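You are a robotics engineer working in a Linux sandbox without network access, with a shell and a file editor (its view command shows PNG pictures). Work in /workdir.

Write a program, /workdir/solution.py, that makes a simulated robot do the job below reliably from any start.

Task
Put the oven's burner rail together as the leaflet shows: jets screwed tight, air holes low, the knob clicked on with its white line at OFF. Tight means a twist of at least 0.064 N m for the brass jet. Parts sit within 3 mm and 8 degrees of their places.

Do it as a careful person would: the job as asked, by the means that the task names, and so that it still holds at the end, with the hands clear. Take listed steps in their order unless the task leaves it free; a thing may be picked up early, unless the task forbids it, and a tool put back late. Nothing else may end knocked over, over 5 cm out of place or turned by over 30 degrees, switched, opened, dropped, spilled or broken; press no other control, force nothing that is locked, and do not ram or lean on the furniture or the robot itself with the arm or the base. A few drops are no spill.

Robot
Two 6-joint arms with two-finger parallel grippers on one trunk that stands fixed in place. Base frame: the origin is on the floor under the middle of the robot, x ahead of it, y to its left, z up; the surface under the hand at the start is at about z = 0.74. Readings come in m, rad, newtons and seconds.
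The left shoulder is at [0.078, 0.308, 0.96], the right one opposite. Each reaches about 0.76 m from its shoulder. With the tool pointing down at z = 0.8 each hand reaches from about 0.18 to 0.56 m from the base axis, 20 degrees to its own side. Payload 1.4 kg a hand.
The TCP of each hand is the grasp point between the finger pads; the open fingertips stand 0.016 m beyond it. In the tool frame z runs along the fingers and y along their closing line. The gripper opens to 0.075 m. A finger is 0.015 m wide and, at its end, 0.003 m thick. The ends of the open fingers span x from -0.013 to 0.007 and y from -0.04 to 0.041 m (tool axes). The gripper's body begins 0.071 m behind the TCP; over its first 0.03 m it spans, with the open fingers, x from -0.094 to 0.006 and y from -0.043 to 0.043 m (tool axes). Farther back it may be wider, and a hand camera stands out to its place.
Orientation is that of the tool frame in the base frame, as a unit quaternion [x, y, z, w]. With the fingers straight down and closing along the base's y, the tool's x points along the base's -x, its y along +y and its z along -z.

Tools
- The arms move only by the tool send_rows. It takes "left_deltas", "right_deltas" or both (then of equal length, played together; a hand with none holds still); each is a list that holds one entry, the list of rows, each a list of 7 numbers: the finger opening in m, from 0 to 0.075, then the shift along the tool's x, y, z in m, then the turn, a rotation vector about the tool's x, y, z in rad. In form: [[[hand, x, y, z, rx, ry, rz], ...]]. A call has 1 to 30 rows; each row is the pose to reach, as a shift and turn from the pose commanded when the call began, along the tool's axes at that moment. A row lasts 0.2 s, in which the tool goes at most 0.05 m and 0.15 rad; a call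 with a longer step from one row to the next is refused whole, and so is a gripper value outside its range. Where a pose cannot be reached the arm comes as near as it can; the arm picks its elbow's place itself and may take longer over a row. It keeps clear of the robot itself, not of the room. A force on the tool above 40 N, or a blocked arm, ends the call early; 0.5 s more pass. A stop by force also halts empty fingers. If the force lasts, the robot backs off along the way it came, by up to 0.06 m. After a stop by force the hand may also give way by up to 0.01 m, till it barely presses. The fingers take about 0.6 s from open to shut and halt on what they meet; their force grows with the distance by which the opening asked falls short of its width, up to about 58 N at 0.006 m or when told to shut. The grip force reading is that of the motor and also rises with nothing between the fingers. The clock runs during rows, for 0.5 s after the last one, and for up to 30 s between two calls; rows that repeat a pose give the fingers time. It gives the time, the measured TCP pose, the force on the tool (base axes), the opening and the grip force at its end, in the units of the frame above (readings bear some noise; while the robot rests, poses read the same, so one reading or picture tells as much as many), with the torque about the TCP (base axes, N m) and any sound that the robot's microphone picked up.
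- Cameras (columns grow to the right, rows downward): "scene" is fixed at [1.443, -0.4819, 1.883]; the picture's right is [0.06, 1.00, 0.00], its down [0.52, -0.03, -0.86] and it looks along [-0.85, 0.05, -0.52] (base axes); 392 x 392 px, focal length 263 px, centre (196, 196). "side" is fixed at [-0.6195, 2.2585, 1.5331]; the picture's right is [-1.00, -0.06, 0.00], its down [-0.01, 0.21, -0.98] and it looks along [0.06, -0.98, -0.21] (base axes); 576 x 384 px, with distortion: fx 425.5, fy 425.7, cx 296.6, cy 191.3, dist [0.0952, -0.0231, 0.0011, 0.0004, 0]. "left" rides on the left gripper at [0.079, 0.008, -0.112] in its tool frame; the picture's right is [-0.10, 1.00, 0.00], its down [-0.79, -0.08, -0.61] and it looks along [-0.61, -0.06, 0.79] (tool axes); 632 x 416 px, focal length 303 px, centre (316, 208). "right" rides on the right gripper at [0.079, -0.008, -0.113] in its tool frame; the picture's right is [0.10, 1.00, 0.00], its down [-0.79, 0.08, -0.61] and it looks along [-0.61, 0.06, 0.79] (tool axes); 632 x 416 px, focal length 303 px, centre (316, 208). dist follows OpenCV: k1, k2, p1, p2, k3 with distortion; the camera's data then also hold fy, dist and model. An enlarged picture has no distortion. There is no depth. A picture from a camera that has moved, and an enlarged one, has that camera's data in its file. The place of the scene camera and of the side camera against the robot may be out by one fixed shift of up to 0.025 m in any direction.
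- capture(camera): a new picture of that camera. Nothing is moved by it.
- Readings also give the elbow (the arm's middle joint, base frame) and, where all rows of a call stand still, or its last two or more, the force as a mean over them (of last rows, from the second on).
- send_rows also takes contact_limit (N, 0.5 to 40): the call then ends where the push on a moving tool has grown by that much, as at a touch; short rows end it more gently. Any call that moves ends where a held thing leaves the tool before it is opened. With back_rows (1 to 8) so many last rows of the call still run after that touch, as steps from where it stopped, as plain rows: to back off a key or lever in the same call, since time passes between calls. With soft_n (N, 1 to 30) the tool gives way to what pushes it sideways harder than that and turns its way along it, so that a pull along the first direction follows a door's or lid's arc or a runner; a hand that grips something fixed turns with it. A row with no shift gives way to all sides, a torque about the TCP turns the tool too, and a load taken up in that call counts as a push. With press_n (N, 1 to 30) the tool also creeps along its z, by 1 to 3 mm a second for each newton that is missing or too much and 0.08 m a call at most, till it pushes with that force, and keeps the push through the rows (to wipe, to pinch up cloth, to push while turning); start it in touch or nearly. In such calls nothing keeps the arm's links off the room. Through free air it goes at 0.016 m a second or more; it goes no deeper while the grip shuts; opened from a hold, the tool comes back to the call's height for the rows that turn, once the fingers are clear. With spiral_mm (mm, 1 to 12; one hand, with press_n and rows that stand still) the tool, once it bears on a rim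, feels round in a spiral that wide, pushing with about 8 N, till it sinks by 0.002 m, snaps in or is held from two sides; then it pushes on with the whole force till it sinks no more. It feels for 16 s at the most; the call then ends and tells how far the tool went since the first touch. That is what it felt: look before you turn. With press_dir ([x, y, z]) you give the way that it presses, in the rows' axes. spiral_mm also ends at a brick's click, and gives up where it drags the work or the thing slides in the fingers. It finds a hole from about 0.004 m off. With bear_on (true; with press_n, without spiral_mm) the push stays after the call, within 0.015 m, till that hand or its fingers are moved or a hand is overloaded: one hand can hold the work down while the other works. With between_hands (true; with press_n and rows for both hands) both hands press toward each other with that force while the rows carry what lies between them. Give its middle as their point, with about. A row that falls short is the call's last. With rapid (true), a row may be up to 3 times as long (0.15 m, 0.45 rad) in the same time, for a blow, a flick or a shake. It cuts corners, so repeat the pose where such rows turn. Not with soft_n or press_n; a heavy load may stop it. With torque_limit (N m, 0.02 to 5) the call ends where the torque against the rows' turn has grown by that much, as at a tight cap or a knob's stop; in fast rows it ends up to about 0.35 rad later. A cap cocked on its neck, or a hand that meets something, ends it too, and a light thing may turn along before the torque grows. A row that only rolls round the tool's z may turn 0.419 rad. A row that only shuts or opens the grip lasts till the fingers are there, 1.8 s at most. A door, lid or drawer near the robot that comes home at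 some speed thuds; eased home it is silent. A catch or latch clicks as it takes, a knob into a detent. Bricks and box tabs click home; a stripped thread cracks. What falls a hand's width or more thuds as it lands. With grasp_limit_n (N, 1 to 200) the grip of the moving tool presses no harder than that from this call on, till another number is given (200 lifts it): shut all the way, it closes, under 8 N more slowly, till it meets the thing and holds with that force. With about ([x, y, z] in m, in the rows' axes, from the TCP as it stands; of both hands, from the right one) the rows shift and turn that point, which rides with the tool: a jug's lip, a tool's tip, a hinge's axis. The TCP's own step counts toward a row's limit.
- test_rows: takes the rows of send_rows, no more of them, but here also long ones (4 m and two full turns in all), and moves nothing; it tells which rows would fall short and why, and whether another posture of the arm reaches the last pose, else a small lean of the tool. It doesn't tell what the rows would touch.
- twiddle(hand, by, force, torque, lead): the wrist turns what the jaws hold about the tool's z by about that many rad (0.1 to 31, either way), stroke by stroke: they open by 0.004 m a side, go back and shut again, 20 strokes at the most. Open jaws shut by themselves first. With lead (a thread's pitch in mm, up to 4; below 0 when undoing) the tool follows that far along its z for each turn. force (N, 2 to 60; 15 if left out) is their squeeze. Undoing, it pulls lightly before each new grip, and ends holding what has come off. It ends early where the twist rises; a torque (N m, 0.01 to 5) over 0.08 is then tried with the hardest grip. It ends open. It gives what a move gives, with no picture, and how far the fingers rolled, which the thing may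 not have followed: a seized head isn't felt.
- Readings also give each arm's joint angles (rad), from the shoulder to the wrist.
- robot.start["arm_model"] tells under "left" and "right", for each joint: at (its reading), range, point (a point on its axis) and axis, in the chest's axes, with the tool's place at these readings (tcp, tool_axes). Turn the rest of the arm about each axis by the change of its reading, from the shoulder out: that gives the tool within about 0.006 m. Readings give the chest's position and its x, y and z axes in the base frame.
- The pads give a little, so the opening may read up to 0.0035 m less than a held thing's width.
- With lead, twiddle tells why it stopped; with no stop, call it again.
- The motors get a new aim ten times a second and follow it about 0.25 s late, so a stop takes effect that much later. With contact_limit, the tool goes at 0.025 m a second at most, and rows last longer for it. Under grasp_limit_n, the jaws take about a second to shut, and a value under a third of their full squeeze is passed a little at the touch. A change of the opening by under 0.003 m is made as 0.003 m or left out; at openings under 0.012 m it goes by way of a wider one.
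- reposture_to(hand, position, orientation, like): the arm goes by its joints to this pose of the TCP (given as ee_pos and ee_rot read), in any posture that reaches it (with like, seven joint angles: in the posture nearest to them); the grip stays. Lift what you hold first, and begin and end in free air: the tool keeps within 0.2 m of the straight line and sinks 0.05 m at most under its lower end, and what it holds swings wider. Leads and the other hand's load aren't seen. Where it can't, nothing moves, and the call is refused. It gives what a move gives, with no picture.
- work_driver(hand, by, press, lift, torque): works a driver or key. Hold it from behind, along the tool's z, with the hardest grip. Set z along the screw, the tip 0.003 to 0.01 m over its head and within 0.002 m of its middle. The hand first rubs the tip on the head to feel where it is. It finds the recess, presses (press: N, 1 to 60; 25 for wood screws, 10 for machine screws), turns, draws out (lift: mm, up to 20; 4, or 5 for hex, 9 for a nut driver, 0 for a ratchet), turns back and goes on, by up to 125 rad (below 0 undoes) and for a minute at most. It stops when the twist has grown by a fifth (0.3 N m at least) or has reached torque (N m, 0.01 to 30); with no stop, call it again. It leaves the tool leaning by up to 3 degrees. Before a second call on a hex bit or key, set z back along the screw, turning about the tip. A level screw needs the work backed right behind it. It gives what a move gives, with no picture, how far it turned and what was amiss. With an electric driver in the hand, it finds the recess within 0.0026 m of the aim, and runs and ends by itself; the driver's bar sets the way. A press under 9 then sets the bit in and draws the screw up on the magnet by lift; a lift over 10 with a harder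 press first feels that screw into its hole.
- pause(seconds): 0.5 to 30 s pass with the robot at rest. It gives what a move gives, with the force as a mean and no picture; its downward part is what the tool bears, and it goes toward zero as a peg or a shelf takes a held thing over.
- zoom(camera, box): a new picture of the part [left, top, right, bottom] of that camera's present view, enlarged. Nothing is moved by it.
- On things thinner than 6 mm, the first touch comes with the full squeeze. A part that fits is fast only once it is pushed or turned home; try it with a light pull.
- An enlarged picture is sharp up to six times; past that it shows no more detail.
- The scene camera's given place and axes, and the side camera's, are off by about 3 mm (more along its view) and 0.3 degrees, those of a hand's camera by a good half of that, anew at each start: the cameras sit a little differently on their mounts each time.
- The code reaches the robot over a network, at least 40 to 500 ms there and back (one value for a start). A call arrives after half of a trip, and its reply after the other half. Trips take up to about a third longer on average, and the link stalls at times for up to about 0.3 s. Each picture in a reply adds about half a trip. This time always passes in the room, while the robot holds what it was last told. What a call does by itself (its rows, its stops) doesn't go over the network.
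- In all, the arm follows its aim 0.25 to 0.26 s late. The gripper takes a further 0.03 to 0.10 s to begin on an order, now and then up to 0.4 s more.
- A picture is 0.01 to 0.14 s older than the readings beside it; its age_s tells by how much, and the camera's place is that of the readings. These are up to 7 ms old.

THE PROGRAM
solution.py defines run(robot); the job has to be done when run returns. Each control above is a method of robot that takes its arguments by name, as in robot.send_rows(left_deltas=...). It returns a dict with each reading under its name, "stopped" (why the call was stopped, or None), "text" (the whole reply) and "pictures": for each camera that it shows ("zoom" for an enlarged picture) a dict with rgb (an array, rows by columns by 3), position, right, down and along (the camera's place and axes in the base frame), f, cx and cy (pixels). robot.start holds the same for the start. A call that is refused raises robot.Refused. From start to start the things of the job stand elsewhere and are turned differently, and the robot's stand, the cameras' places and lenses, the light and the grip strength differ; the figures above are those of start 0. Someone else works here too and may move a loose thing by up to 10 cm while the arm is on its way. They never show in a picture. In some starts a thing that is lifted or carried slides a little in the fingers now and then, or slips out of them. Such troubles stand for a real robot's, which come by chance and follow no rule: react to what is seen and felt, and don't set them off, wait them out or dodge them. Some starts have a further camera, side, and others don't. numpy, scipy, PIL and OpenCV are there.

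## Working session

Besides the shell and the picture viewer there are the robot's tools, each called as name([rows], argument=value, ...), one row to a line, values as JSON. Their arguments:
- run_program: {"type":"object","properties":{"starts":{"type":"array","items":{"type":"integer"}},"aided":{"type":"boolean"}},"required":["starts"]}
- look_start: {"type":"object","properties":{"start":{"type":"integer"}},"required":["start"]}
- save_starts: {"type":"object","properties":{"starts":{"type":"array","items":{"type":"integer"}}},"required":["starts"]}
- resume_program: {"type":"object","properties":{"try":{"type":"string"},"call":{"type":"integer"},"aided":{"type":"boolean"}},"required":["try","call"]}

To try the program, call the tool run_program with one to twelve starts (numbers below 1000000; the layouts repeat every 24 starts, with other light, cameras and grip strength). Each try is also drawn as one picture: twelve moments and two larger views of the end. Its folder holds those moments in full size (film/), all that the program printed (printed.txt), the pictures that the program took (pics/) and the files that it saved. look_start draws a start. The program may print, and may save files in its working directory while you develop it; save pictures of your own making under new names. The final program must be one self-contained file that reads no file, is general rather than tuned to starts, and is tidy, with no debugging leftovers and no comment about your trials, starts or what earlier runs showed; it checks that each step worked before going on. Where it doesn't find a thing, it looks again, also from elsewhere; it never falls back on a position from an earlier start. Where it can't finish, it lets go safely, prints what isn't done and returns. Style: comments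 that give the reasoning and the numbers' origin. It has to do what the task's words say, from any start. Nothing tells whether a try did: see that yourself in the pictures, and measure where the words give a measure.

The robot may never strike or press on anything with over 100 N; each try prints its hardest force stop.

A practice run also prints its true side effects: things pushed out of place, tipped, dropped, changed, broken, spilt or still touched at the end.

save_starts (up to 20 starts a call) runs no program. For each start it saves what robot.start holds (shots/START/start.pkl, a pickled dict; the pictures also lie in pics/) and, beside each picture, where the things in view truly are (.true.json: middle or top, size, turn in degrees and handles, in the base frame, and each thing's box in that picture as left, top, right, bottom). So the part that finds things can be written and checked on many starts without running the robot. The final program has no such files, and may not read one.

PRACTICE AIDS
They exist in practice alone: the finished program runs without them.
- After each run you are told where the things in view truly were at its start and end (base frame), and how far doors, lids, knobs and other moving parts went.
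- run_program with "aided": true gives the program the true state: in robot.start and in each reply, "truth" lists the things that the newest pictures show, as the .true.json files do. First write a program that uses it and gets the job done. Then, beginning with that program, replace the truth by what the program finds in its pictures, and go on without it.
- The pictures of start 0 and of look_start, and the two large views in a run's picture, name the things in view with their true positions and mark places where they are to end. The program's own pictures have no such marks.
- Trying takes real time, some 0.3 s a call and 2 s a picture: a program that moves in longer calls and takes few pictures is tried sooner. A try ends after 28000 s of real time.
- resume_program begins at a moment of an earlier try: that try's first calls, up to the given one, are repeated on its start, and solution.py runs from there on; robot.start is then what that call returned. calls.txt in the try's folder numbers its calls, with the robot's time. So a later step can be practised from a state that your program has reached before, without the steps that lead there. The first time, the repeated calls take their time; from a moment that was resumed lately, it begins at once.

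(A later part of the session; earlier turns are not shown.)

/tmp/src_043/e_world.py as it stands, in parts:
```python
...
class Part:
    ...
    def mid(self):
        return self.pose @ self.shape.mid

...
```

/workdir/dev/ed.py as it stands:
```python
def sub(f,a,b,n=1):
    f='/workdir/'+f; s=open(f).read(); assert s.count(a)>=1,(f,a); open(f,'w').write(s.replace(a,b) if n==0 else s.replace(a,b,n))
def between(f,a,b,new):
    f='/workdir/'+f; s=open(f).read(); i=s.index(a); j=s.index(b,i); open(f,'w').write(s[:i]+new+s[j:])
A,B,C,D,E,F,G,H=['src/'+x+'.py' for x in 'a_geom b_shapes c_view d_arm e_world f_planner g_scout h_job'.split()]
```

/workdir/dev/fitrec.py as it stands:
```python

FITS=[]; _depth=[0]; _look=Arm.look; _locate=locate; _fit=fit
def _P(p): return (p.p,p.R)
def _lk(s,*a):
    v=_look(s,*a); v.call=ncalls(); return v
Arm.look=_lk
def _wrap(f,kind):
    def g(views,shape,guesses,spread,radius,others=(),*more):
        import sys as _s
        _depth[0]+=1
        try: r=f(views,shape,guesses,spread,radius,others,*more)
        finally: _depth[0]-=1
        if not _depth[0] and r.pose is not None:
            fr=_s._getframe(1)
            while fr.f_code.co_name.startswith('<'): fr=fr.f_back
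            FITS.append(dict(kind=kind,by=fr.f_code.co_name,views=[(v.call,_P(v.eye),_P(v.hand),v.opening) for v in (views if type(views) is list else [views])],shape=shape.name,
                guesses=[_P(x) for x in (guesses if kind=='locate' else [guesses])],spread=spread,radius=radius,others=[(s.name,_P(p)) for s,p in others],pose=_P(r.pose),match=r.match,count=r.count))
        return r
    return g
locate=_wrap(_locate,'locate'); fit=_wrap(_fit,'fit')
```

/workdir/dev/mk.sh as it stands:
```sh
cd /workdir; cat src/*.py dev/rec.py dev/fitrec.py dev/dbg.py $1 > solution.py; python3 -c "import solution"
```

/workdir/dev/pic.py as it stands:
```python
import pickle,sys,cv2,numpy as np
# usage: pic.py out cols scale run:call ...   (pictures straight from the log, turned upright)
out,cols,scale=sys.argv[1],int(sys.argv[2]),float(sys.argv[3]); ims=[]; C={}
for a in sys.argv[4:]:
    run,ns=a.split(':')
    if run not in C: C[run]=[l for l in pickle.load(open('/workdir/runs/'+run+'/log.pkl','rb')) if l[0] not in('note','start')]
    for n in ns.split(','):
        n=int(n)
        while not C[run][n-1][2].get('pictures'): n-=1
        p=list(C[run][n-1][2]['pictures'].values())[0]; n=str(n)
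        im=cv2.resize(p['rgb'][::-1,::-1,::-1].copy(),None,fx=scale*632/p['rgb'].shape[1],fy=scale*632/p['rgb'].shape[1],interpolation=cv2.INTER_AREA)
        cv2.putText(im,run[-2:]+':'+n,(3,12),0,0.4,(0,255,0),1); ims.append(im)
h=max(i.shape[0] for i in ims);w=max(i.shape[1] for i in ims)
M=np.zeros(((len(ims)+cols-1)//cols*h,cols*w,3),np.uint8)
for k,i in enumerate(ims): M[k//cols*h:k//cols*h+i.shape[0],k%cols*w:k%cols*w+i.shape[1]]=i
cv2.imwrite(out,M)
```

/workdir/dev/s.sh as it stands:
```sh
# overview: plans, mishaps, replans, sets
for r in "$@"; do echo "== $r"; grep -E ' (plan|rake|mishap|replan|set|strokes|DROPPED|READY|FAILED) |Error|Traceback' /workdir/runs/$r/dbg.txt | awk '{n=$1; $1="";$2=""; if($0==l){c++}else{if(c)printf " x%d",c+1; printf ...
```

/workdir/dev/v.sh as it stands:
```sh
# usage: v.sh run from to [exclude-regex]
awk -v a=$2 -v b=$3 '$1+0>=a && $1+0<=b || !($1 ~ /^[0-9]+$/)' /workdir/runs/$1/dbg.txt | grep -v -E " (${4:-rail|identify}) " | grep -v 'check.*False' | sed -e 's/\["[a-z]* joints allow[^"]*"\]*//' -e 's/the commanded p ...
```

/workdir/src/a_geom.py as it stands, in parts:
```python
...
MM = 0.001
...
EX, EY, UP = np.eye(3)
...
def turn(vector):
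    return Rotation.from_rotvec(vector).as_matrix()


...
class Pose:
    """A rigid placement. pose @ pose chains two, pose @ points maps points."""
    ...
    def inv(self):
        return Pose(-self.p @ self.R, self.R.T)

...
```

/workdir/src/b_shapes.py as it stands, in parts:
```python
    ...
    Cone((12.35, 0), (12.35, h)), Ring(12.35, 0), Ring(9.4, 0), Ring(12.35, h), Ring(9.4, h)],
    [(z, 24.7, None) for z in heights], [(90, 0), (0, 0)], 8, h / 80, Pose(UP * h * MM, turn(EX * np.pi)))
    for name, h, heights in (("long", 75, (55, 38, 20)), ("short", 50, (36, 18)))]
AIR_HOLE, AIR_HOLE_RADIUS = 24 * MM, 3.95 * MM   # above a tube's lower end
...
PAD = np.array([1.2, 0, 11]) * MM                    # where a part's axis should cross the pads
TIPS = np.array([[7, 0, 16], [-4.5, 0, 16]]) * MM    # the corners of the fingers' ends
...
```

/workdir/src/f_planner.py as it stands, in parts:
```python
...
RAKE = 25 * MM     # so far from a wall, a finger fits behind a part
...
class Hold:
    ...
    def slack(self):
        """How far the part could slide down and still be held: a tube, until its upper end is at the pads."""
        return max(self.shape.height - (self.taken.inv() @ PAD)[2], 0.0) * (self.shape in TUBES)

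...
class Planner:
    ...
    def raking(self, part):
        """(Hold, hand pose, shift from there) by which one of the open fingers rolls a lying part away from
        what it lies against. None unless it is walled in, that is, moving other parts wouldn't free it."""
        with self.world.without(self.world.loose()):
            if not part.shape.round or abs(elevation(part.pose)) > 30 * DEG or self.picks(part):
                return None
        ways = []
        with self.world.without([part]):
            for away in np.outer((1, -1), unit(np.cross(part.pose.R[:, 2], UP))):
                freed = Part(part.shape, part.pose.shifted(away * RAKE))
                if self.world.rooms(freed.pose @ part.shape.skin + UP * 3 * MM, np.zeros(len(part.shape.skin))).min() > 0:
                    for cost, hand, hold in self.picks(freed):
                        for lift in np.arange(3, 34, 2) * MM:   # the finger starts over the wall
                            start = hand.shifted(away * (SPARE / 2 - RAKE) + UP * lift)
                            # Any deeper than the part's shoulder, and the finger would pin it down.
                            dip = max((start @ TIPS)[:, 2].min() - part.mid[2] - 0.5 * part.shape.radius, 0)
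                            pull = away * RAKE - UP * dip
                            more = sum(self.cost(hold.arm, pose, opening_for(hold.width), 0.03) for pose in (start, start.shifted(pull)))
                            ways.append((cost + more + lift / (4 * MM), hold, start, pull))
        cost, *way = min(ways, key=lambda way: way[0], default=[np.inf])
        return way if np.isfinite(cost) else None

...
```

run_program(starts=[183,168,165,179], aided=true)

```text
start 183: the program ran to its end; ended at 562 s after 244 calls; force stops 0; side effects: none; picture: runs/044_start183/film.png
truly, at the start (base frame, m): burner rail middle [0.562, 0.027, 0.763], turned -84.0 degrees; long mixer tube middle [0.307, 0.118, 0.777], turned 69.0 degrees; large burner head middle [0.431, -0.128, 0.753], turned -15.0 degrees; short mixer tube middle [0.452, 0.406, 0.765], turned -29.0 degrees; small burner head middle [0.593, -0.198, 0.753], turned 78.0 degrees; long mixer tube middle [0.354, 0.263, 0.777], turned -16.0 degrees; large burner head middle [0.351, -0.003, 0.753], turned -143.0 degrees; brass jet middle [0.506, 0.261, 0.749], turned 56.0 degrees; brass jet middle [0.424, 0.073, 0.749], turned 89.0 degrees; brass jet middle [0.448, -0.006, 0.749], turned -151.0 degrees; gas knob middle [0.342, -0.108, 0.753], turned -37.0 degrees; grill bar middle [0.415, 0.505, 0.75], turned -90.0 degrees; grill bar middle [0.415, 0.555, 0.75], turned -90.0 degrees; grill bar middle [0.415, 0.605, 0.75], turned -90.0 degrees; grease cup middle [0.4, 0.7, 0.758], turned -90.0 degrees; coal grate middle [0.611, 0.505, 0.751], turned -90.0 degrees
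truly, at the end (base frame, m): burner rail middle [0.562, 0.027, 0.763], turned -84.0 degrees; long mixer tube middle [0.482, -0.026, 0.752], turned -175.0 degrees; large burner head middle [0.431, -0.128, 0.753], turned -15.0 degrees; short mixer tube middle [0.416, 0.179, 0.765], turned -150.0 degrees; small burner head middle [0.593, -0.198, 0.753], turned 78.0 degrees; long mixer tube middle [0.354, 0.263, 0.777], turned -16.0 degrees; large burner head middle [0.351, -0.003, 0.753], turned -143.0 degrees; brass jet middle [0.506, 0.261, 0.749], turned 56.0 degrees; brass jet middle [0.408, 0.081, 0.749], turned -30.0 degrees; gas knob middle [0.342, -0.108, 0.753], turned -37.0 degrees; leaflet middle [0.764, 0.101, 0.873], turned -89.0 degrees; grill bar middle [0.415, 0.505, 0.75], turned -90.0 degrees
mem 401 mishaps 0 wall 629 cpu 93

start 168: the program ran to its end; ended at 642 s after 236 calls; force stops 0; side effects: none; picture: runs/044_start168/film.png
truly, at the start (base frame, m): burner rail middle [0.495, 0.022, 0.763], turned -95.0 degrees; long mixer tube middle [0.425, 0.328, 0.777], turned -103.0 degrees; large burner head middle [0.506, -0.181, 0.753], turned -34.0 degrees; short mixer tube middle [0.314, 0.103, 0.765], turned 172.0 degrees; small burner head middle [0.32, -0.107, 0.753], turned -139.0 degrees; long mixer tube middle [0.334, 0.275, 0.777], turned 107.0 degrees; large burner head middle [0.424, -0.285, 0.753], turned 118.0 degrees; brass jet middle [0.387, 0.069, 0.749], turned -63.0 degrees; brass jet middle [0.334, 0.005, 0.749], turned 71.0 degrees; brass jet middle [0.369, 0.113, 0.749], turned 5.0 degrees; gas knob middle [0.25, 0.064, 0.753], turned -151.0 degrees; leaflet middle [0.704, 0.081, 0.873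], turned -94.0 degrees; grill bar middle [0.365, 0.455, 0.75], turned -90.0 degrees
truly, at the end (base frame, m): burner rail middle [0.495, 0.022, 0.763], turned -95.0 degrees; long mixer tube middle [0.425, 0.328, 0.777], turned -103.0 degrees; large burner head middle [0.506, -0.181, 0.753], turned -34.0 degrees; short mixer tube middle [0.283, 0.147, 0.765], turned -34.0 degrees; small burner head middle [0.32, -0.107, 0.753], turned -139.0 degrees; long mixer tube middle [0.414, -0.009, 0.752], turned 175.0 degrees; large burner head middle [0.424, -0.285, 0.753], turned 118.0 degrees; brass jet middle [0.326, 0.011, 0.749], turned -45.0 degrees; leaflet middle [0.704, 0.081, 0.873], turned -94.0 degrees; grill bar middle [0.365, 0.455, 0.75], turned -90.0 degrees
mem 410 mishaps 0 wall 735 cpu 125

start 165: the program ran to its end; ended at 693 s after 263 calls; force stops 0; side effects: none; picture: runs/044_start165/film.png
truly, at the start (base frame, m): burner rail middle [0.507, 0.074, 0.763], turned 95.0 degrees; long mixer tube middle [0.404, 0.341, 0.777], turned 128.0 degrees; large burner head middle [0.369, -0.081, 0.753], turned 116.0 degrees; short mixer tube middle [0.333, 0.341, 0.765], turned 87.0 degrees; small burner head middle [0.572, -0.146, 0.753], turned 61.0 degrees; long mixer tube middle [0.311, 0.29, 0.777], turned -19.0 degrees; large burner head middle [0.308, 0.062, 0.753], turned 140.0 degrees; brass jet middle [0.502, 0.256, 0.749], turned 92.0 degrees; brass jet middle [0.366, 0.159, 0.749], turned -154.0 degrees; brass jet middle [0.401, 0.081, 0.749], turned -39.0 degrees; gas knob middle [0.292, -0.023, 0.753], turned 47.0 degrees; grill bar middle [0.365, 0.505, 0.75], turned -90.0 degrees; leaflet middle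 [0.71, 0.113, 0.873], turned -89.0 degrees; grill bar middle [0.365, 0.555, 0.75], turned -90.0 degrees; coal grate middle [0.561, 0.505, 0.751], turned -90.0 degrees
truly, at the end (base frame, m): burner rail middle [0.507, 0.074, 0.763], turned 95.0 degrees; long mixer tube middle [0.404, 0.341, 0.777], turned 128.0 degrees; large burner head middle [0.369, -0.081, 0.753], turned 116.0 degrees; short mixer tube middle [0.511, 0.015, 0.762], turned 5.0 degrees; small burner head middle [0.572, -0.146, 0.753], turned 61.0 degrees; long mixer tube middle [0.431, 0.051, 0.752], turned 5.0 degrees; large burner head middle [0.308, 0.062, 0.753], turned 140.0 degrees; brass jet middle [0.456, -0.113, 0.749], turned 121.0 degrees; gas knob middle [0.292, -0.023, 0.753], turned 47.0 degrees; leaflet middle [0.71, 0.113, 0.873], turned -89.0 degrees
mem 425 mishaps 0 wall 767 cpu 145

start 179: the program ran to its end; ended at 647 s after 281 calls; force stops 0; side effects: none; picture: runs/044_start179/film.png
truly, at the start (base frame, m): burner rail middle [0.429, 0.154, 0.763], turned -88.0 degrees; long mixer tube middle [0.29, 0.354, 0.777], turned 4.0 degrees; large burner head middle [0.258, 0.023, 0.753], turned 173.0 degrees; short mixer tube middle [0.279, 0.194, 0.765], turned -139.0 degrees; small burner head middle [0.275, -0.088, 0.753], turned -24.0 degrees; long mixer tube middle [0.535, 0.191, 0.777], turned -39.0 degrees; large burner head middle [0.416, -0.074, 0.753], turned -104.0 degrees; brass jet middle [0.285, 0.301, 0.749], turned 137.0 degrees; brass jet middle [0.278, 0.146, 0.749], turned -69.0 degrees; gas knob middle [0.308, 0.094, 0.753], turned -80.0 degrees; leaflet middle [0.667, 0.202, 0.873], turned -90.0 degrees; grill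 bar middle [0.315, 0.605, 0.75], turned -90.0 degrees; coal grate middle [0.511, 0.605, 0.751], turned -90.0 degrees
truly, at the end (base frame, m): burner rail middle [0.429, 0.154, 0.763], turned -88.0 degrees; long mixer tube middle [0.33, 0.101, 0.753], turned -178.0 degrees; large burner head middle [0.258, 0.023, 0.753], turned 173.0 degrees; short mixer tube middle [0.428, 0.208, 0.762], turned -178.0 degrees; small burner head middle [0.275, -0.088, 0.753], turned -24.0 degrees; long mixer tube middle [0.379, 0.37, 0.777], turned 5.0 degrees; large burner head middle [0.416, -0.074, 0.753], turned -104.0 degrees; brass jet middle [0.292, 0.411, 0.749], turned 71.0 degrees; brass jet middle [0.285, 0.301, 0.749], turned 137.0 degrees; brass jet middle [0.329, -0.029, 0.749], turned 48.0 degrees; gas knob middle [0.286, 0.097, 0.753], turned -86.0 degrees; grill bar middle [0.315, 0.605, 0.75], turned -90.0 degrees; grill bar middle [0.315, 0.655, 0.75], turned -90.0 degrees; grill bar middle [0.315, 0.705, 0.75], turned -90.0 degrees; grease cup middle [0.3, 0.8, 0.758], turned -90.0 degrees; coal grate middle [0.511, 0.605, 0.751], turned -90.0 degrees
truly, parts that move: mailer tuck flap turns from 90 (shut) to 0 (open) degrees: -0 at the start, -0 to -0 on the way, -0 at the end
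mem 416 mishaps 1 wall 691 cpu 77
```

```bash
cd /workdir; T=60 sh dev/s.sh 044_start183 044_start168 044_start165 044_start179; grep -A1 -E ' at ' runs/044_start179/dbg.txt runs/044_start165/dbg.txt | cut -c1-170 | tail -40
```

```text
== 044_start183

48 replan [0. 0. 0.] [0. 0. 0.]
74 DROPPED first mixer tube [477,-24,752]
83 rake L [471,-6,788] az-84 t20 [-24,-2,-9]
103 plan L brje [424,2,760] az20 t35 w18
116 READY first mixer tube 2
116 set [329,107,762] az30 t-38 el90
150 DROPPED middle mixer tube [546,83,764]
156 rake L [535,92,797] az-85 t20 [-24,-2,-10]
170 plan L shmitu [527,96,773] az-50 t45 w25
182 READY middle mixer tube 2
182 set [402,187,784] az75 t-45 el90
221 DROPPED first jet [473,74,750]
225 plan L brje [471,68,761] az6 t20 w22
235 READY first jet 1
235 set [398,80,762] az-30 t20 el0
== 044_start168

80 DROPPED first mixer tube [420,-17,754]
97 plan L brje [342,10,760] az-108 t40 w18
108 READY first mixer tube 1
108 set [359,213,760] az90 t-38 el90
149 DROPPED middle mixer tube [512,76,762]
154 rake L [491,72,777] az-97 t20 [-24,3,-0]
166 plan L shmitu [494,94,774] az-95 t40 w25
176 READY middle mixer tube 2
176 set [306,144,784] az45 t-45 el90
213 DROPPED first jet [440,79,750]
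217 plan L brje [433,76,760] az-5 t40 w22
227 READY first jet 1
227 set [340,-0,761] az-45 t0 el-0
== 044_start165

79 DROPPED first mixer tube [421,55,752]
86 plan R brje [390,75,759] az143 t-0 w18
98 READY first mixer tube 1
98 set [441,-119,765] az30 t-0 el0
135 DROPPED middle mixer tube [502,4,764]
159 rake L [509,17,799] az-86 t28 [24,1,-13]
173 rake L [509,22,798] az-86 t28 [24,1,-9]
185 rake L [509,23,798] az-86 t28 [24,1,-9]
199 rake L [509,24,798] az-86 t28 [25,1,-9]
211 rake L [509,24,798] az-86 t28 [24,1,-9]
223 rake L [509,24,798] az-86 t28 [25,1,-9]
235 rake L [509,24,798] az-86 t28 [24,1,-9]
247 rake L [509,25,798] az-86 t28 [24,1,-9]
263 FAILED middle mixer tube
== 044_start179

76 FAILED to lay first mixer tube
102 DROPPED middle mixer tube [427,203,764]
110 rake L [419,191,798] az-90 t10 [-25,0,-10]
124 rake L [420,212,798] az-89 t20 [-25,-0,-10]
136 rake L [418,191,797] az-90 t10 [-25,0,-10]
148 rake L [419,191,797] az-90 t10 [-25,0,-10]
160 rake L [420,208,796] az-88 t-0 [-25,-0,-8]
166 replan [-0. -0. -0.] [-0. 0. -0.]
166 rake L [418,211,796] az90 t-0 [-25,-0,-11]
173 replan [-0. -0. -0.] [-0. 0. -0.]
173 plan L lomitu [530,178,808] az-30 t20 w25
185 READY middle mixer tube 7
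185 set [377,359,806] az15 t20 el90
219 DROPPED first jet [352,202,750]
223 rake L [344,195,763] az0 t10 [-25,-0,0]
235 plan L brje [347,194,764] az1 t20 w22
251 mishap the hand doesn't come to its place
252 plan R brje [347,195,760] az-0 t35 w22
272 READY first jet 3
272 set [322,-37,762] az45 t-0 el0
runs/044_start179/dbg.txt-160 342s check shmitu 0.60 n129 [430.1,199.0,766.2] el2 (True,) true[428.0,208.0,762.0] y-178 t90
--
runs/044_start179/dbg.txt:189 415s hold 0.79 change [0.3,1.0,0.1] [0.0,0.2,-0.0] at [20.5,1.2,63.0]
runs/044_start179/dbg.txt:190 419s at [0.4,0.3,0.9] [0.2,-0.4,-0.3] F[-1.8,0.2,-0.9] T[0.01,-0.02,-0.03] op24.0  
runs/044_start179/dbg.txt-194 423s check lomitu 0.72 n160 [381.5,360.0,779.3] el90 (True,) true[379.0,370.0,777.0] y5 t0
--
runs/044_start179/dbg.txt:232 518s at [-4.1,1.0,-1.0] [0.0,0.4,0.0] F[-2.4,1.8,0.4] T[-0.03,0.01,-0.05] op39.9  
runs/044_start179/dbg.txt-235 521s check brje 0.62 n130 [350.4,194.2,752.2] el0 (True,) true[354.0,203.0,749.0] y-178 t90
--
runs/044_start179/dbg.txt:276 638s hold 0.63 change [-0.0,-4.3,1.6] [-0.0,-0.1,-0.0] at [3.4,6.5,15.2]
runs/044_start179/dbg.txt:277 643s at [0.2,-0.6,0.7] [0.1,-0.2,0.3] F[-2.1,-3.9,-0.7] T[0.02,-0.03,0.05] op21.3  
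runs/044_start179/dbg.txt-281 647s check brje 0.68 n112 [321.5,-38.0,748.5] el0 (True,) true[329.0,-29.0,749.0] y48 t90
--
runs/044_start165/dbg.txt:103 285s hold 0.74 change [-1.7,-0.4,-0.9] [-0.0,0.4,-0.1] at [-10.7,-0.1,15.6]
runs/044_start165/dbg.txt:104 290s at [0.4,0.8,-1.8] [0.1,-0.1,0.1] F[0.9,0.5,-0.9] T[0.01,0.0,0.0] op16.6  
runs/044_start165/dbg.txt-108 295s check brje 0.74 n114 [440.9,-119.0,747.4] el0 (True,) true[456.0,-113.0,749.0] y121 t90
--
runs/044_start165/dbg.txt:170 458s at [2.6,0.1,1.9] [-0.6,-0.5,-0.0] F[-5.6,2.8,-0.7] T[-0.07,-0.01,-0.01] op42.0  
runs/044_start165/dbg.txt-173 462s check shmitu 0.86 n170 [501.9,7.2,764.7] el-0 (True,) true[511.0,13.0,762.0] y5 t90
--
runs/044_start165/dbg.txt:182 489s at [0.2,0.2,-1.4] [-0.3,-0.2,-0.1] F[2.3,-0.8,-0.7] T[-0.06,-0.02,-0.02] op42.0  
runs/044_start165/dbg.txt-185 492s check shmitu 0.86 n167 [501.1,7.5,764.8] el0 (True,) true[511.0,14.0,762.0] y5 t90
--
runs/044_start165/dbg.txt:196 526s at [-0.2,2.0,1.3] [-0.3,-0.1,-0.1] F[-4.8,2.5,-1.6] T[-0.06,-0.07,-0.02] op42.0  
runs/044_start165/dbg.txt-199 529s check shmitu 0.85 n167 [501.6,8.3,764.9] el0 (True,) true[511.0,14.0,762.0] y5 t90
--
runs/044_start165/dbg.txt:208 556s at [0.3,-0.0,-0.6] [-0.3,-0.1,-0.1] F[-4.4,1.0,-1.1] T[-0.08,-0.01,-0.04] op42.0  
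runs/044_start165/dbg.txt-211 559s check shmitu 0.86 n167 [501.8,8.6,764.8] el-0 (True,) true[511.0,14.0,762.0] y5 t90
--
runs/044_start165/dbg.txt:220 586s at [-0.2,0.6,-0.2] [-0.3,-0.1,-0.2] F[-0.8,-0.1,-0.3] T[-0.06,0.0,-0.05] op42.0  
runs/044_start165/dbg.txt-223 589s check shmitu 0.86 n169 [501.0,8.6,764.7] el0 (True,) true[511.0,15.0,762.0] y5 t90
--
runs/044_start165/dbg.txt:232 616s at [1.9,-1.7,8.7] [-0.7,-0.7,-0.3] F[-6.9,3.2,0.8] T[-0.06,-0.06,-0.05] op42.0  
runs/044_start165/dbg.txt-235 620s check shmitu 0.87 n167 [501.2,8.8,764.8] el0 (True,) true[511.0,15.0,762.0] y5 t90
--
runs/044_start165/dbg.txt:244 647s at [2.0,-0.3,-2.8] [-0.2,0.0,-0.1] F[3.7,-2.0,-0.9] T[0.03,-0.04,0.01] op42.0  
runs/044_start165/dbg.txt-247 650s check shmitu 0.85 n167 [501.4,9.6,764.7] el0 (True,) true[511.0,15.0,762.0] y5 t90
--
runs/044_start165/dbg.txt:260 689s at [3.5,-1.0,9.3] [-0.7,-0.9,-0.3] F[-9.1,3.8,0.2] T[-0.03,-0.11,-0.05] op42.0  
runs/044_start165/dbg.txt-263 692s check shmitu 0.88 n167 [501.3,9.8,764.6] el0 (True,) true[511.0,15.0,762.0] y5 t90
```

```bash
cd /workdir; W=170 sh dev/v.sh 044_start179 108 150 'rail|identify|vote'; python3 dev/pic.py /tmp/a.png 3 0.6 044_start165:167,173,179,185,191,199 044_start179:118,124,130
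```

```text
110 216s rake left [419.3,191.2,798.0] az-90 t10 [-25.0,0.1,-10.9]
115 240s settle [1.5,-0.7,1.2] w-0.27 op42
116 240s check shmitu 0.95 n150 [427.6,198.0,763.0] el0 (True,) true[428.0,208.0,762.0] y-178 t90
118 246s settle [3.2,-1.2,2.4] w-0.84 op42
120 252s settle [1.2,-0.9,0.6] w-0.35 op42
121 258s at [17.8,-0.8,8.6] [-0.2,-4.4,-0.5] F[-0.2,0.8,3.2] T[0.05,-0.15,-0.06] op42.3  
124 260s check shmitu 0.58 n127 [430.2,198.6,764.2] el2 (True,) true[428.0,208.0,762.0] y-178 t90
124 260s rake left [420.9,212.0,798.3] az-89 t20 [-25.0,-0.5,-10.5]
129 273s settle [-0.4,0.2,-0.4] w-0.04 op42
130 273s check shmitu 0.91 n132 [428.3,198.9,763.8] el0 (True,) true[428.0,208.0,762.0] y-178 t90
132 279s settle [-0.4,0.8,0.1] w-0.05 op42
133 285s at [17.7,-0.6,7.9] [-0.2,-4.4,-0.6] F[-1.7,0.6,2.4] T[0.04,-0.18,-0.04] op42.3  
136 287s check shmitu 0.90 n167 [427.7,197.8,763.8] el0 (True,) true[428.0,208.0,762.0] y-178 t90
136 287s rake left [418.7,191.5,797.8] az-90 t10 [-25.0,0.0,-10.8]
141 300s settle [-1.3,-0.2,-1.9] w0.79 op42
142 300s check shmitu 0.94 n168 [427.6,198.1,763.2] el0 (True,) true[428.0,208.0,762.0] y-178 t90
144 307s settle [0.2,0.2,1.1] w-0.25 op42
145 312s at [5.3,-0.6,6.5] [-0.3,-1.6,-0.2] F[-3.4,1.5,2.1] T[0.02,-0.07,-0.01] op42.3  
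148 315s check shmitu 0.95 n134 [428.1,197.6,763.7] el0 (True,) true[428.0,208.0,762.0] y-178 t90
148 315s rake left [419.1,191.4,797.7] az-90 t10 [-25.0,0.0,-10.9]
```

View /tmp/a.png

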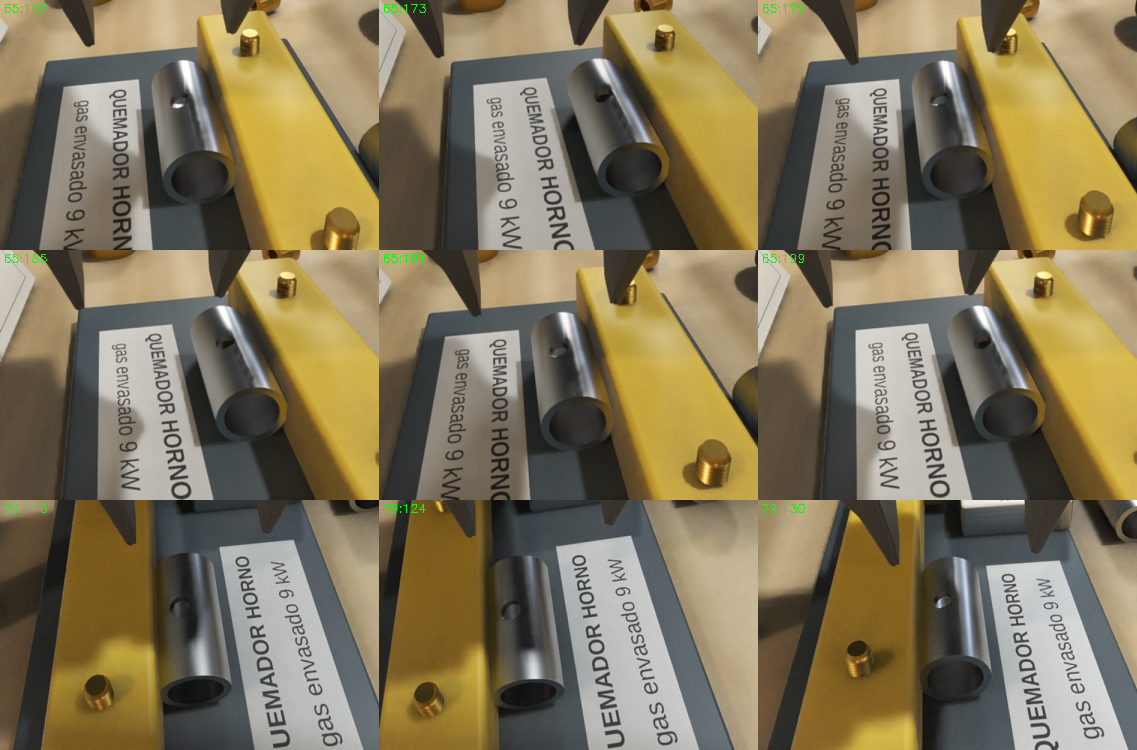

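```bash
cd /workdir; python3 - <<'E'
exec(open('/workdir/dev/ed.py').read())
sub(F,"""                            # Any deeper than the part's shoulder, and the finger would pin it down.
                            dip = max((start @ TIPS)[:, 2].min() - part.mid[2] - 0.5 * part.shape.radius, 0)
                            pull = away * RAKE - UP * dip
""","""                            pull = away * RAKE - UP * max((start @ TIPS)[:, 2].min() - part.mid[2], 0)
""")
sub(B,"""    [(z, 24.7, None) for z in heights], [(90, 0), (0, 0)], 8, h / 80, Pose(UP * h * MM, turn(EX * np.pi)))
    for name, h, heights in (("long", 75, (55, 38, 20)), ("short", 50, (36, 18)))]""",
"""    [(z, 24.7, None) for z in heights] + by_ends, [(90, 0), (0, 0)], 8, h / 80, Pose(UP * h * MM, turn(EX * np.pi)))
    for name, h, heights, by_ends in (("long", 75, (55, 38, 20), []), ("short", 50, (36, 18), [(25, 50, UP)]))]""")
sub(F,"""        return max(self.shape.height - (self.taken.inv() @ PAD)[2], 0.0) * (self.shape in TUBES)""",
"""        return max(self.shape.height - (self.taken.inv() @ PAD)[2], 0.0) * (self.shape in TUBES and self.rolls)""")
E
sh dev/mk.sh
```

```text
(no output)
```

run_program(starts=[153,155,160,213,200,202,204,206,207,211], aided=true)

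```text
start 153: the program ran to its end; ended at 573 s after 214 calls; force stops 0; side effects: none; picture: runs/045_start153/film.png
truly, at the start (base frame, m): burner rail middle [0.465, 0.111, 0.763], turned -67.0 degrees; long mixer tube middle [0.424, 0.383, 0.777], turned -174.0 degrees; large burner head middle [0.296, -0.139, 0.753], turned 109.0 degrees; short mixer tube middle [0.318, 0.283, 0.765], turned 14.0 degrees; small burner head middle [0.34, -0.237, 0.753], turned 52.0 degrees; long mixer tube middle [0.543, 0.336, 0.777], turned -19.0 degrees; large burner head middle [0.433, -0.23, 0.753], turned -16.0 degrees; brass jet middle [0.297, 0.21, 0.749], turned 66.0 degrees; brass jet middle [0.297, -0.018, 0.749], turned -121.0 degrees; brass jet middle [0.314, 0.121, 0.749], turned 124.0 degrees; gas knob middle [0.367, -0.091, 0.753], turned 6.0 degrees; grill bar middle [0.365, 0.505, 0.75], turned -90.0 degrees; grill bar middle [0.365, 0.555, 0.75], turned -90.0 degrees; grill bar middle [0.365, 0.605, 0.75], turned -90.0 degrees; grease cup middle [0.35, 0.7, 0.758], turned -90.0 degrees; coal grate middle [0.561, 0.505, 0.751], turned -90.0 degrees
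truly, at the end (base frame, m): burner rail middle [0.465, 0.111, 0.763], turned -67.0 degrees; long mixer tube middle [0.424, 0.383, 0.777], turned -174.0 degrees; large burner head middle [0.296, -0.139, 0.753], turned 109.0 degrees; short mixer tube middle [0.318, 0.283, 0.765], turned 14.0 degrees; small burner head middle [0.34, -0.237, 0.753], turned 52.0 degrees; long mixer tube middle [0.543, 0.336, 0.777], turned -19.0 degrees; large burner head middle [0.433, -0.23, 0.753], turned -16.0 degrees; brass jet middle [0.46, 0.201, 0.789], turned 113.0 degrees; brass jet middle [0.297, -0.018, 0.749], turned -121.0 degrees; brass jet middle [0.326, 0.104, 0.75], turned 14.0 degrees; gas knob middle [0.367, -0.091, 0.753], turned 6.0 degrees; grill bar middle [0.365, 0.505, 0.75], turned -90.0 degrees; grill bar middle [0.365, 0.555, 0.75], turned -90.0 degrees; grill bar middle [0.365, 0.605, 0.75], turned -90.0 degrees; grease cup middle [0.35, 0.7, 0.758], turned -90.0 degrees; grease gutter middle [0.285, 0.8, 0.748], turned -90.0 degrees
Stopped: no clear way for the hand. Not done: middle jet, last jet, first mixer tube, middle mixer tube, last mixer tube, first burner head, middle burner head, last burner head, knob.
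mem 392 mishaps 28 wall 1209 cpu 300

start 155: the program ran to its end; ended at 1825 s after 721 calls; force stops 0; side effects: none; picture: runs/045_start155/film.png
truly, at the start (base frame, m): burner rail middle [0.429, 0.154, 0.763], turned -88.0 degrees; long mixer tube middle [0.29, 0.354, 0.777], turned 4.0 degrees; large burner head middle [0.258, 0.023, 0.753], turned 173.0 degrees; short mixer tube middle [0.279, 0.194, 0.765], turned -139.0 degrees; small burner head middle [0.275, -0.088, 0.753], turned -24.0 degrees; long mixer tube middle [0.535, 0.191, 0.777], turned -39.0 degrees; large burner head middle [0.416, -0.074, 0.753], turned -104.0 degrees; brass jet middle [0.292, 0.411, 0.749], turned 71.0 degrees; brass jet middle [0.285, 0.301, 0.749], turned 137.0 degrees; brass jet middle [0.278, 0.146, 0.749], turned -69.0 degrees; gas knob middle [0.308, 0.094, 0.753], turned -80.0 degrees; leaflet middle [0.667, 0.202, 0.873], turned -90.0 degrees
truly, at the end (base frame, m): burner rail middle [0.429, 0.154, 0.763], turned -88.0 degrees; long mixer tube middle [0.462, 0.069, 0.815], turned -132.0 degrees; large burner head middle [0.461, 0.069, 0.854], turned -84.0 degrees; short mixer tube middle [0.458, 0.154, 0.803], turned -122.0 degrees; small burner head middle [0.459, 0.154, 0.829], turned -34.0 degrees; long mixer tube middle [0.457, 0.239, 0.815], turned -38.0 degrees; large burner head middle [0.456, 0.239, 0.854], turned -72.0 degrees; brass jet middle [0.456, 0.239, 0.789], turned 94.0 degrees; brass jet middle [0.459, 0.154, 0.789], turned 2.0 degrees; brass jet middle [0.462, 0.069, 0.789], turned -57.0 degrees; gas knob middle [0.394, 0.11, 0.783], turned -88.0 degrees; grill bar middle [0.315, 0.605, 0.75],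 turned -90.0 degrees; grill bar middle [0.315, 0.655, 0.75], turned -90.0 degrees; grill bar middle [0.315, 0.705, 0.75], turned -90.0 degrees; grease cup middle [0.3, 0.8, 0.758], turned -90.0 degrees; coal grate middle [0.511, 0.605, 0.751], turned -90.0 degrees
truly, parts that move: mailer tuck flap turns from 90 (shut) to 0 (open) degrees: -0 at the start, -0 to -0 on the way, -0 at the end
The burner rail is put together.
mem 451 mishaps 1 wall 2588 cpu 275

start 160: the program ran to its end; ended at 1884 s after 767 calls; force stops 0; side effects: none; picture: runs/045_start160/film.png
truly, at the start (base frame, m): burner rail middle [0.598, 0.145, 0.763], turned -91.0 degrees; long mixer tube middle [0.536, 0.427, 0.777], turned -12.0 degrees; large burner head middle [0.423, -0.071, 0.753], turned 120.0 degrees; short mixer tube middle [0.481, 0.379, 0.765], turned 78.0 degrees; small burner head middle [0.486, 0.287, 0.753], turned -84.0 degrees; long mixer tube middle [0.598, 0.354, 0.777], turned 175.0 degrees; large burner head middle [0.633, -0.064, 0.753], turned 96.0 degrees; brass jet middle [0.44, 0.459, 0.749], turned 66.0 degrees; brass jet middle [0.471, 0.214, 0.749], turned 18.0 degrees; brass jet middle [0.406, 0.246, 0.749], turned 179.0 degrees; gas knob middle [0.427, 0.066, 0.753], turned -156.0 degrees
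truly, at the end (base frame, m): burner rail middle [0.598, 0.145, 0.763], turned -91.0 degrees; long mixer tube middle [0.629, 0.229, 0.815], turned -29.0 degrees; large burner head middle [0.628, 0.229, 0.854], turned 163.0 degrees; short mixer tube middle [0.627, 0.144, 0.803], turned 45.0 degrees; small burner head middle [0.626, 0.145, 0.829], turned -86.0 degrees; long mixer tube middle [0.626, 0.059, 0.815], turned 138.0 degrees; large burner head middle [0.625, 0.06, 0.854], turned 168.0 degrees; brass jet middle [0.626, 0.059, 0.789], turned 151.0 degrees; gas knob middle [0.561, 0.103, 0.783], turned -91.0 degrees; grill bar middle [0.465, 0.605, 0.75], turned -90.0 degrees; grill bar middle [0.465, 0.655, 0.75], turned -90.0 degrees; grill bar middle [0.465, 0.705, 0.75], turned -90.0 degrees; grease cup middle [0.45, 0.8, 0.758], turned -90.0 degrees
The burner rail is put together.
mem 406 mishaps 0 wall 2901 cpu 376

start 213: the program ran to its end; ended at 1963 s after 726 calls; force stops 0; side effects: none; picture: runs/045_start213/film.png
truly, at the start (base frame, m): burner rail middle [0.507, 0.074, 0.763], turned 95.0 degrees; long mixer tube middle [0.404, 0.341, 0.777], turned 128.0 degrees; large burner head middle [0.369, -0.081, 0.753], turned 116.0 degrees; short mixer tube middle [0.333, 0.341, 0.765], turned 87.0 degrees; small burner head middle [0.572, -0.146, 0.753], turned 61.0 degrees; long mixer tube middle [0.311, 0.29, 0.777], turned -19.0 degrees; large burner head middle [0.308, 0.062, 0.753], turned 140.0 degrees; brass jet middle [0.502, 0.256, 0.749], turned 92.0 degrees; brass jet middle [0.366, 0.159, 0.749], turned -154.0 degrees; brass jet middle [0.401, 0.081, 0.749], turned -39.0 degrees; gas knob middle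 [0.292, -0.023, 0.753], turned 47.0 degrees; leaflet middle [0.71, 0.113, 0.873], turned -89.0 degrees; grill bar middle [0.365, 0.505, 0.75], turned -90.0 degrees
truly, at the end (base frame, m): burner rail middle [0.507, 0.074, 0.763], turned 95.0 degrees; long mixer tube middle [0.484, -0.013, 0.815], turned 89.0 degrees; large burner head middle [0.484, -0.013, 0.854], turned 105.0 degrees; short mixer tube middle [0.476, 0.071, 0.803], turned 33.0 degrees; small burner head middle [0.477, 0.07, 0.829], turned 111.0 degrees; long mixer tube middle [0.47, 0.156, 0.815], turned 59.0 degrees; large burner head middle [0.469, 0.157, 0.854], turned -111.0 degrees; brass jet middle [0.484, -0.013, 0.789], turned 100.0 degrees; gas knob middle [0.539, 0.12, 0.783], turned 95.0 degrees; grill bar middle [0.365, 0.505, 0.75], turned -90.0 degrees; grill bar middle [0.365, 0.555, 0.75], turned -90.0 degrees; grill bar middle [0.365, 0.605, 0.75], turned -90.0 degrees; grease cup middle [0.35, 0.7, 0.758], turned -90.0 degrees; grease gutter middle [0.285, 0.8, 0.748], turned -90.0 degrees; coal grate middle [0.561, 0.505, 0.751], turned -90.0 degrees; table grill middle [0.501, 0.8, 0.792], turned -90.0 degrees
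The burner rail is put together.
mem 429 mishaps 0 wall 2897 cpu 362

start 200: the program ran to its end; ended at 1793 s after 734 calls; force stops 0; side effects: none; picture: runs/045_start200/film.png
truly, at the start (base frame, m): burner rail middle [0.501, 0.158, 0.763], turned -97.0 degrees; long mixer tube middle [0.346, 0.546, 0.777], turned 156.0 degrees; large burner head middle [0.333, 0.137, 0.753], turned 121.0 degrees; short mixer tube middle [0.312, 0.214, 0.765], turned 29.0 degrees; small burner head middle [0.379, -0.131, 0.753], turned 56.0 degrees; long mixer tube middle [0.385, 0.475, 0.777], turned -72.0 degrees; large burner head middle [0.498, -0.091, 0.753], turned -141.0 degrees; brass jet middle [0.379, 0.304, 0.749], turned 94.0 degrees; brass jet middle [0.377, 0.207, 0.749], turned 109.0 degrees; brass jet middle [0.254, 0.23, 0.749], turned -132.0 degrees; gas knob middle [0.384, -0.033, 0.753], turned -59.0 degrees; leaflet middle [0.717, 0.129, 0.873], turned -89.0 degrees
truly, at the end (base frame, m): burner rail middle [0.501, 0.158, 0.763], turned -97.0 degrees; long mixer tube middle [0.52, 0.069, 0.815], turned 86.0 degrees; large burner head middle [0.541, 0.238, 0.854], turned 144.0 degrees; short mixer tube middle [0.53, 0.154, 0.803], turned -69.0 degrees; small burner head middle [0.53, 0.154, 0.829], turned 50.0 degrees; long mixer tube middle [0.541, 0.238, 0.815], turned -109.0 degrees; large burner head middle [0.52, 0.07, 0.854], turned -118.0 degrees; brass jet middle [0.531, 0.154, 0.789], turned -2.0 degrees; brass jet middle [0.541, 0.238, 0.789], turned -42.0 degrees; brass jet middle [0.52, 0.069, 0.789], turned 125.0 degrees; gas knob middle [0.46, 0.119, 0.783], turned -97.0 degrees; grill bar middle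 [0.365, 0.605, 0.75], turned -90.0 degrees; grill bar middle [0.365, 0.655, 0.75], turned -90.0 degrees; grill bar middle [0.365, 0.705, 0.75], turned -90.0 degrees; grease cup middle [0.35, 0.8, 0.758], turned -90.0 degrees; coal grate middle [0.561, 0.605, 0.751], turned -90.0 degrees
The burner rail is put together.
mem 409 mishaps 1 wall 2597 cpu 285

start 202: the program ran to its end; ended at 1662 s after 686 calls; force stops 1, the hardest at 40 N; side effects: none; picture: runs/045_start202/film.png
truly, at the start (base frame, m): burner rail middle [0.53, 0.13, 0.763], turned -90.0 degrees; long mixer tube middle [0.319, 0.34, 0.777], turned -18.0 degrees; large burner head middle [0.356, -0.1, 0.753], turned 54.0 degrees; small burner head middle [0.353, 0.154, 0.753], turned 132.0 degrees; long mixer tube middle [0.629, 0.135, 0.777], turned 60.0 degrees; large burner head middle [0.424, -0.202, 0.753], turned -108.0 degrees; brass jet middle [0.422, 0.266, 0.749], turned -119.0 degrees; brass jet middle [0.424, 0.218, 0.749], turned -157.0 degrees; brass jet middle [0.419, 0.144, 0.749], turned -92.0 degrees; gas knob middle [0.392, 0.069, 0.753], turned 165.0 degrees; grill bar middle [0.415, 0.555, 0.75], turned -90.0 degrees; grill bar middle [0.415, 0.605, 0.75], turned -90.0 degrees; grill bar middle [0.415, 0.655, 0.75], turned -90.0 degrees; grease cup middle [0.4, 0.75, 0.758], turned -90.0 degrees; coal grate middle [0.611, 0.555, 0.751], turned -90.0 degrees; grease gutter middle [0.335, 0.85, 0.748], turned -90.0 degrees
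truly, at the end (base frame, m): burner rail middle [0.53, 0.13, 0.763], turned -90.0 degrees; long mixer tube middle [0.559, 0.215, 0.815], turned 57.0 degrees; large burner head middle [0.56, 0.215, 0.854], turned 130.0 degrees; short mixer tube middle [0.56, 0.13, 0.803], turned 80.0 degrees; small burner head middle [0.559, 0.13, 0.829], turned 116.0 degrees; long mixer tube middle [0.559, 0.045, 0.815], turned 45.0 degrees; large burner head middle [0.56, 0.044, 0.854], turned -77.0 degrees; gas knob middle [0.494, 0.087, 0.783], turned -90.0 degrees; grill bar middle [0.415, 0.555, 0.75], turned -90.0 degrees; grill bar middle [0.415, 0.605, 0.75], turned -90.0 degrees; grill bar middle [0.415, 0.655, 0.75], turned -90.0 degrees; grease cup middle [0.4, 0.75, 0.758], turned -90.0 degrees; grease gutter middle [0.335, 0.85, 0.748], turned -90.0 degrees; coal grate middle [0.611, 0.555, 0.751], turned -90.0 degrees
truly, parts that move: mailer tuck flap turns from 90 (shut) to 0 (open) degrees: -0 at the start, -0 to -0 on the way, -0 at the end
The burner rail is put together.
mem 412 mishaps 2 wall 2488 cpu 273

start 204: the program ran to its end; ended at 1787 s after 672 calls; force stops 0; side effects: none; picture: runs/045_start204/film.png
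truly, at the start (base frame, m): burner rail middle [0.491, 0.23, 0.763], turned -94.0 degrees; long mixer tube middle [0.4, 0.489, 0.777], turned -141.0 degrees; large burner head middle [0.509, -0.154, 0.753], turned 4.0 degrees; short mixer tube middle [0.33, 0.151, 0.765], turned 77.0 degrees; small burner head middle [0.386, -0.095, 0.753], turned 31.0 degrees; long mixer tube middle [0.296, 0.396, 0.777], turned 50.0 degrees; large burner head middle [0.311, -0.008, 0.753], turned -93.0 degrees; brass jet middle [0.303, 0.33, 0.749], turned 110.0 degrees; brass jet middle [0.347, 0.095, 0.749], turned 89.0 degrees; brass jet middle [0.345, 0.208, 0.749], turned -151.0 degrees; gas knob middle [0.273, 0.117, 0.753], turned 12.0 degrees; leaflet middle [0.718, 0.15, 0.873], turned -91.0 degrees; grill bar middle [0.365, 0.605, 0.75], turned -90.0 degrees
truly, at the end (base frame, m): burner rail middle [0.491, 0.23, 0.763], turned -94.0 degrees; long mixer tube middle [0.528, 0.312, 0.815], turned -175.0 degrees; large burner head middle [0.514, 0.143, 0.854], turned 34.0 degrees; short mixer tube middle [0.52, 0.228, 0.803], turned 103.0 degrees; small burner head middle [0.52, 0.228, 0.829], turned 27.0 degrees; long mixer tube middle [0.515, 0.143, 0.815], turned -92.0 degrees; large burner head middle [0.527, 0.313, 0.854], turned 38.0 degrees; brass jet middle [0.521, 0.228, 0.789], turned -132.0 degrees; brass jet middle [0.527, 0.312, 0.789], turned 56.0 degrees; brass jet middle [0.515, 0.143, 0.789], turned 46.0 degrees; gas knob middle [0.452, 0.19, 0.783], turned -94.0 degrees; grill bar middle [0.365, 0.605, 0.75], turned -90.0 degrees; grill bar middle [0.365, 0.655, 0.75], turned -90.0 degrees; grill bar middle [0.365, 0.705, 0.75], turned -90.0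 degrees; grease cup middle [0.35, 0.8, 0.758], turned -90.0 degrees; coal grate middle [0.561, 0.605, 0.751], turned -90.0 degrees
The burner rail is put together.
mem 405 mishaps 0 wall 2736 cpu 329

start 206: the program ran to its end; ended at 1821 s after 738 calls; force stops 0; side effects: none; picture: runs/045_start206/film.png
truly, at the start (base frame, m): burner rail middle [0.45, 0.215, 0.763], turned -91.0 degrees; long mixer tube middle [0.397, 0.456, 0.777], turned -22.0 degrees; large burner head middle [0.279, -0.063, 0.753], turned -166.0 degrees; short mixer tube middle [0.34, 0.141, 0.765], turned -93.0 degrees; small burner head middle [0.317, -0.156, 0.753], turned 19.0 degrees; long mixer tube middle [0.224, 0.279, 0.777], turned -70.0 degrees; large burner head middle [0.484, -0.061, 0.753], turned 62.0 degrees; brass jet middle [0.347, 0.393, 0.749], turned -2.0 degrees; brass jet middle [0.302, 0.243, 0.749], turned -7.0 degrees; brass jet middle [0.348, 0.226, 0.749], turned -136.0 degrees; gas knob middle [0.246, 0.137, 0.753], turned -61.0 degrees; leaflet middle [0.651, 0.2, 0.873], turned -88.0 degrees; grill bar middle [0.315, 0.605, 0.75], turned -90.0 degrees
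truly, at the end (base frame, m): burner rail middle [0.45, 0.215, 0.763], turned -91.0 degrees; long mixer tube middle [0.482, 0.299, 0.815], turned -55.0 degrees; large burner head middle [0.477, 0.128, 0.854], turned 116.0 degrees; short mixer tube middle [0.48, 0.214, 0.803], turned -68.0 degrees; small burner head middle [0.48, 0.214, 0.829], turned 137.0 degrees; long mixer tube middle [0.478, 0.129, 0.815], turned 1.0 degrees; large burner head middle [0.481, 0.299, 0.854], turned 89.0 degrees; gas knob middle [0.413, 0.173, 0.783], turned -91.0 degrees; grill bar middle [0.315, 0.605, 0.75], turned -90.0 degrees; grill bar middle [0.315, 0.655, 0.75], turned -90.0 degrees; grill bar middle [0.315, 0.705, 0.75], turned -90.0 degrees; grease cup middle [0.3, 0.8, 0.758], turned -90.0 degrees; coal grate middle [0.511, 0.605, 0.751], turned -90.0 degrees; grease gutter middle [0.235, 0.9, 0.748], turned -90.0 degrees
The burner rail is put together.
mem 417 mishaps 0 wall 2652 cpu 319

start 207: the program ran to its end; ended at 2089 s after 810 calls; force stops 1, the hardest at 40 N; side effects: none; picture: runs/045_start207/film.png
truly, at the start (base frame, m): burner rail middle [0.562, 0.027, 0.763], turned -84.0 degrees; long mixer tube middle [0.307, 0.118, 0.777], turned 69.0 degrees; large burner head middle [0.431, -0.128, 0.753], turned -15.0 degrees; short mixer tube middle [0.452, 0.406, 0.765], turned -29.0 degrees; small burner head middle [0.593, -0.198, 0.753], turned 78.0 degrees; long mixer tube middle [0.354, 0.263, 0.777], turned -16.0 degrees; large burner head middle [0.351, -0.003, 0.753], turned -143.0 degrees; brass jet middle [0.506, 0.261, 0.749], turned 56.0 degrees; brass jet middle [0.424, 0.073, 0.749], turned 89.0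 degrees; brass jet middle [0.448, -0.006, 0.749], turned -151.0 degrees; gas knob middle [0.342, -0.108, 0.753], turned -37.0 degrees; grill bar middle [0.415, 0.505, 0.75], turned -90.0 degrees; grill bar middle [0.415, 0.555, 0.75], turned -90.0 degrees; grill bar middle [0.415, 0.605, 0.75], turned -90.0 degrees; grease cup middle [0.4, 0.7, 0.758], turned -90.0 degrees; coal grate middle [0.611, 0.505, 0.751], turned -90.0 degrees
truly, at the end (base frame, m): burner rail middle [0.562, 0.027, 0.763], turned -84.0 degrees; long mixer tube middle [0.582, 0.114, 0.815], turned 156.0 degrees; large burner head middle [0.601, -0.056, 0.854], turned -10.0 degrees; short mixer tube middle [0.591, 0.029, 0.803], turned -69.0 degrees; small burner head middle [0.591, 0.028, 0.829], turned 128.0 degrees; long mixer tube middle [0.601, -0.056, 0.815], turned -85.0 degrees; large burner head middle [0.582, 0.115, 0.854], turned -79.0 degrees; brass jet middle [0.6, -0.055, 0.789], turned 154.0 degrees; brass jet middle [0.583, 0.114, 0.789], turned 101.0 degrees; gas knob middle [0.53, -0.02, 0.783], turned -84.0 degrees; grill bar middle [0.415, 0.505, 0.75], turned -90.0 degrees; grill bar middle [0.415, 0.555, 0.75], turned -90.0 degrees; grill bar middle [0.415, 0.605, 0.75], turned -90.0 degrees; grease cup middle [0.4, 0.7, 0.758], turned -90.0 degrees; grease gutter middle [0.335, 0.8, 0.748], turned -90.0 degrees; coal grate middle [0.611, 0.505, 0.751], turned -90.0 degrees
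The burner rail is put together.
mem 411 mishaps 2 wall 3205 cpu 378

start 211: the program ran to its end; ended at 1901 s after 743 calls; force stops 0; side effects: none; picture: runs/045_start211/film.png
truly, at the start (base frame, m): burner rail middle [0.54, 0.251, 0.763], turned -82.0 degrees; long mixer tube middle [0.402, 0.507, 0.777], turned 33.0 degrees; large burner head middle [0.33, 0.333, 0.753], turned 162.0 degrees; short mixer tube middle [0.583, 0.462, 0.765], turned 56.0 degrees; small burner head middle [0.388, 0.065, 0.753], turned 68.0 degrees; long mixer tube middle [0.426, 0.457, 0.777], turned 158.0 degrees; large burner head middle [0.58, -0.025, 0.753], turned 113.0 degrees; brass jet middle [0.426, 0.278, 0.749], turned 52.0 degrees; brass jet middle [0.34, 0.25, 0.749], turned 126.0 degrees; brass jet middle [0.383, 0.197, 0.749], turned 175.0 degrees; gas knob middle [0.349, 0.152, 0.753], turned 83.0 degrees; grill bar middle [0.415, 0.655, 0.75], turned -90.0 degrees; grill bar middle [0.415, 0.705, 0.75], turned -90.0 degrees; leaflet middle [0.745, 0.226, 0.873], turned -87.0 degrees
truly, at the end (base frame, m): burner rail middle [0.54, 0.251, 0.763], turned -82.0 degrees; long mixer tube middle [0.558, 0.339, 0.815], turned -35.0 degrees; large burner head middle [0.559, 0.339, 0.854], turned 81.0 degrees; short mixer tube middle [0.569, 0.254, 0.803], turned 35.0 degrees; small burner head middle [0.57, 0.254, 0.829], turned 62.0 degrees; long mixer tube middle [0.581, 0.17, 0.815], turned 125.0 degrees; large burner head middle [0.581, 0.171, 0.854], turned 120.0 degrees; gas knob middle [0.51, 0.203, 0.783], turned -82.0 degrees; grill bar middle [0.415, 0.655, 0.75], turned -90.0 degrees; grill bar middle [0.415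, 0.705, 0.75], turned -90.0 degrees; grill bar middle [0.415, 0.755, 0.75], turned -90.0 degrees; grease cup middle [0.4, 0.85, 0.758], turned -90.0 degrees
The burner rail is put together.
mem 407 mishaps 1 wall 2818 cpu 357
```

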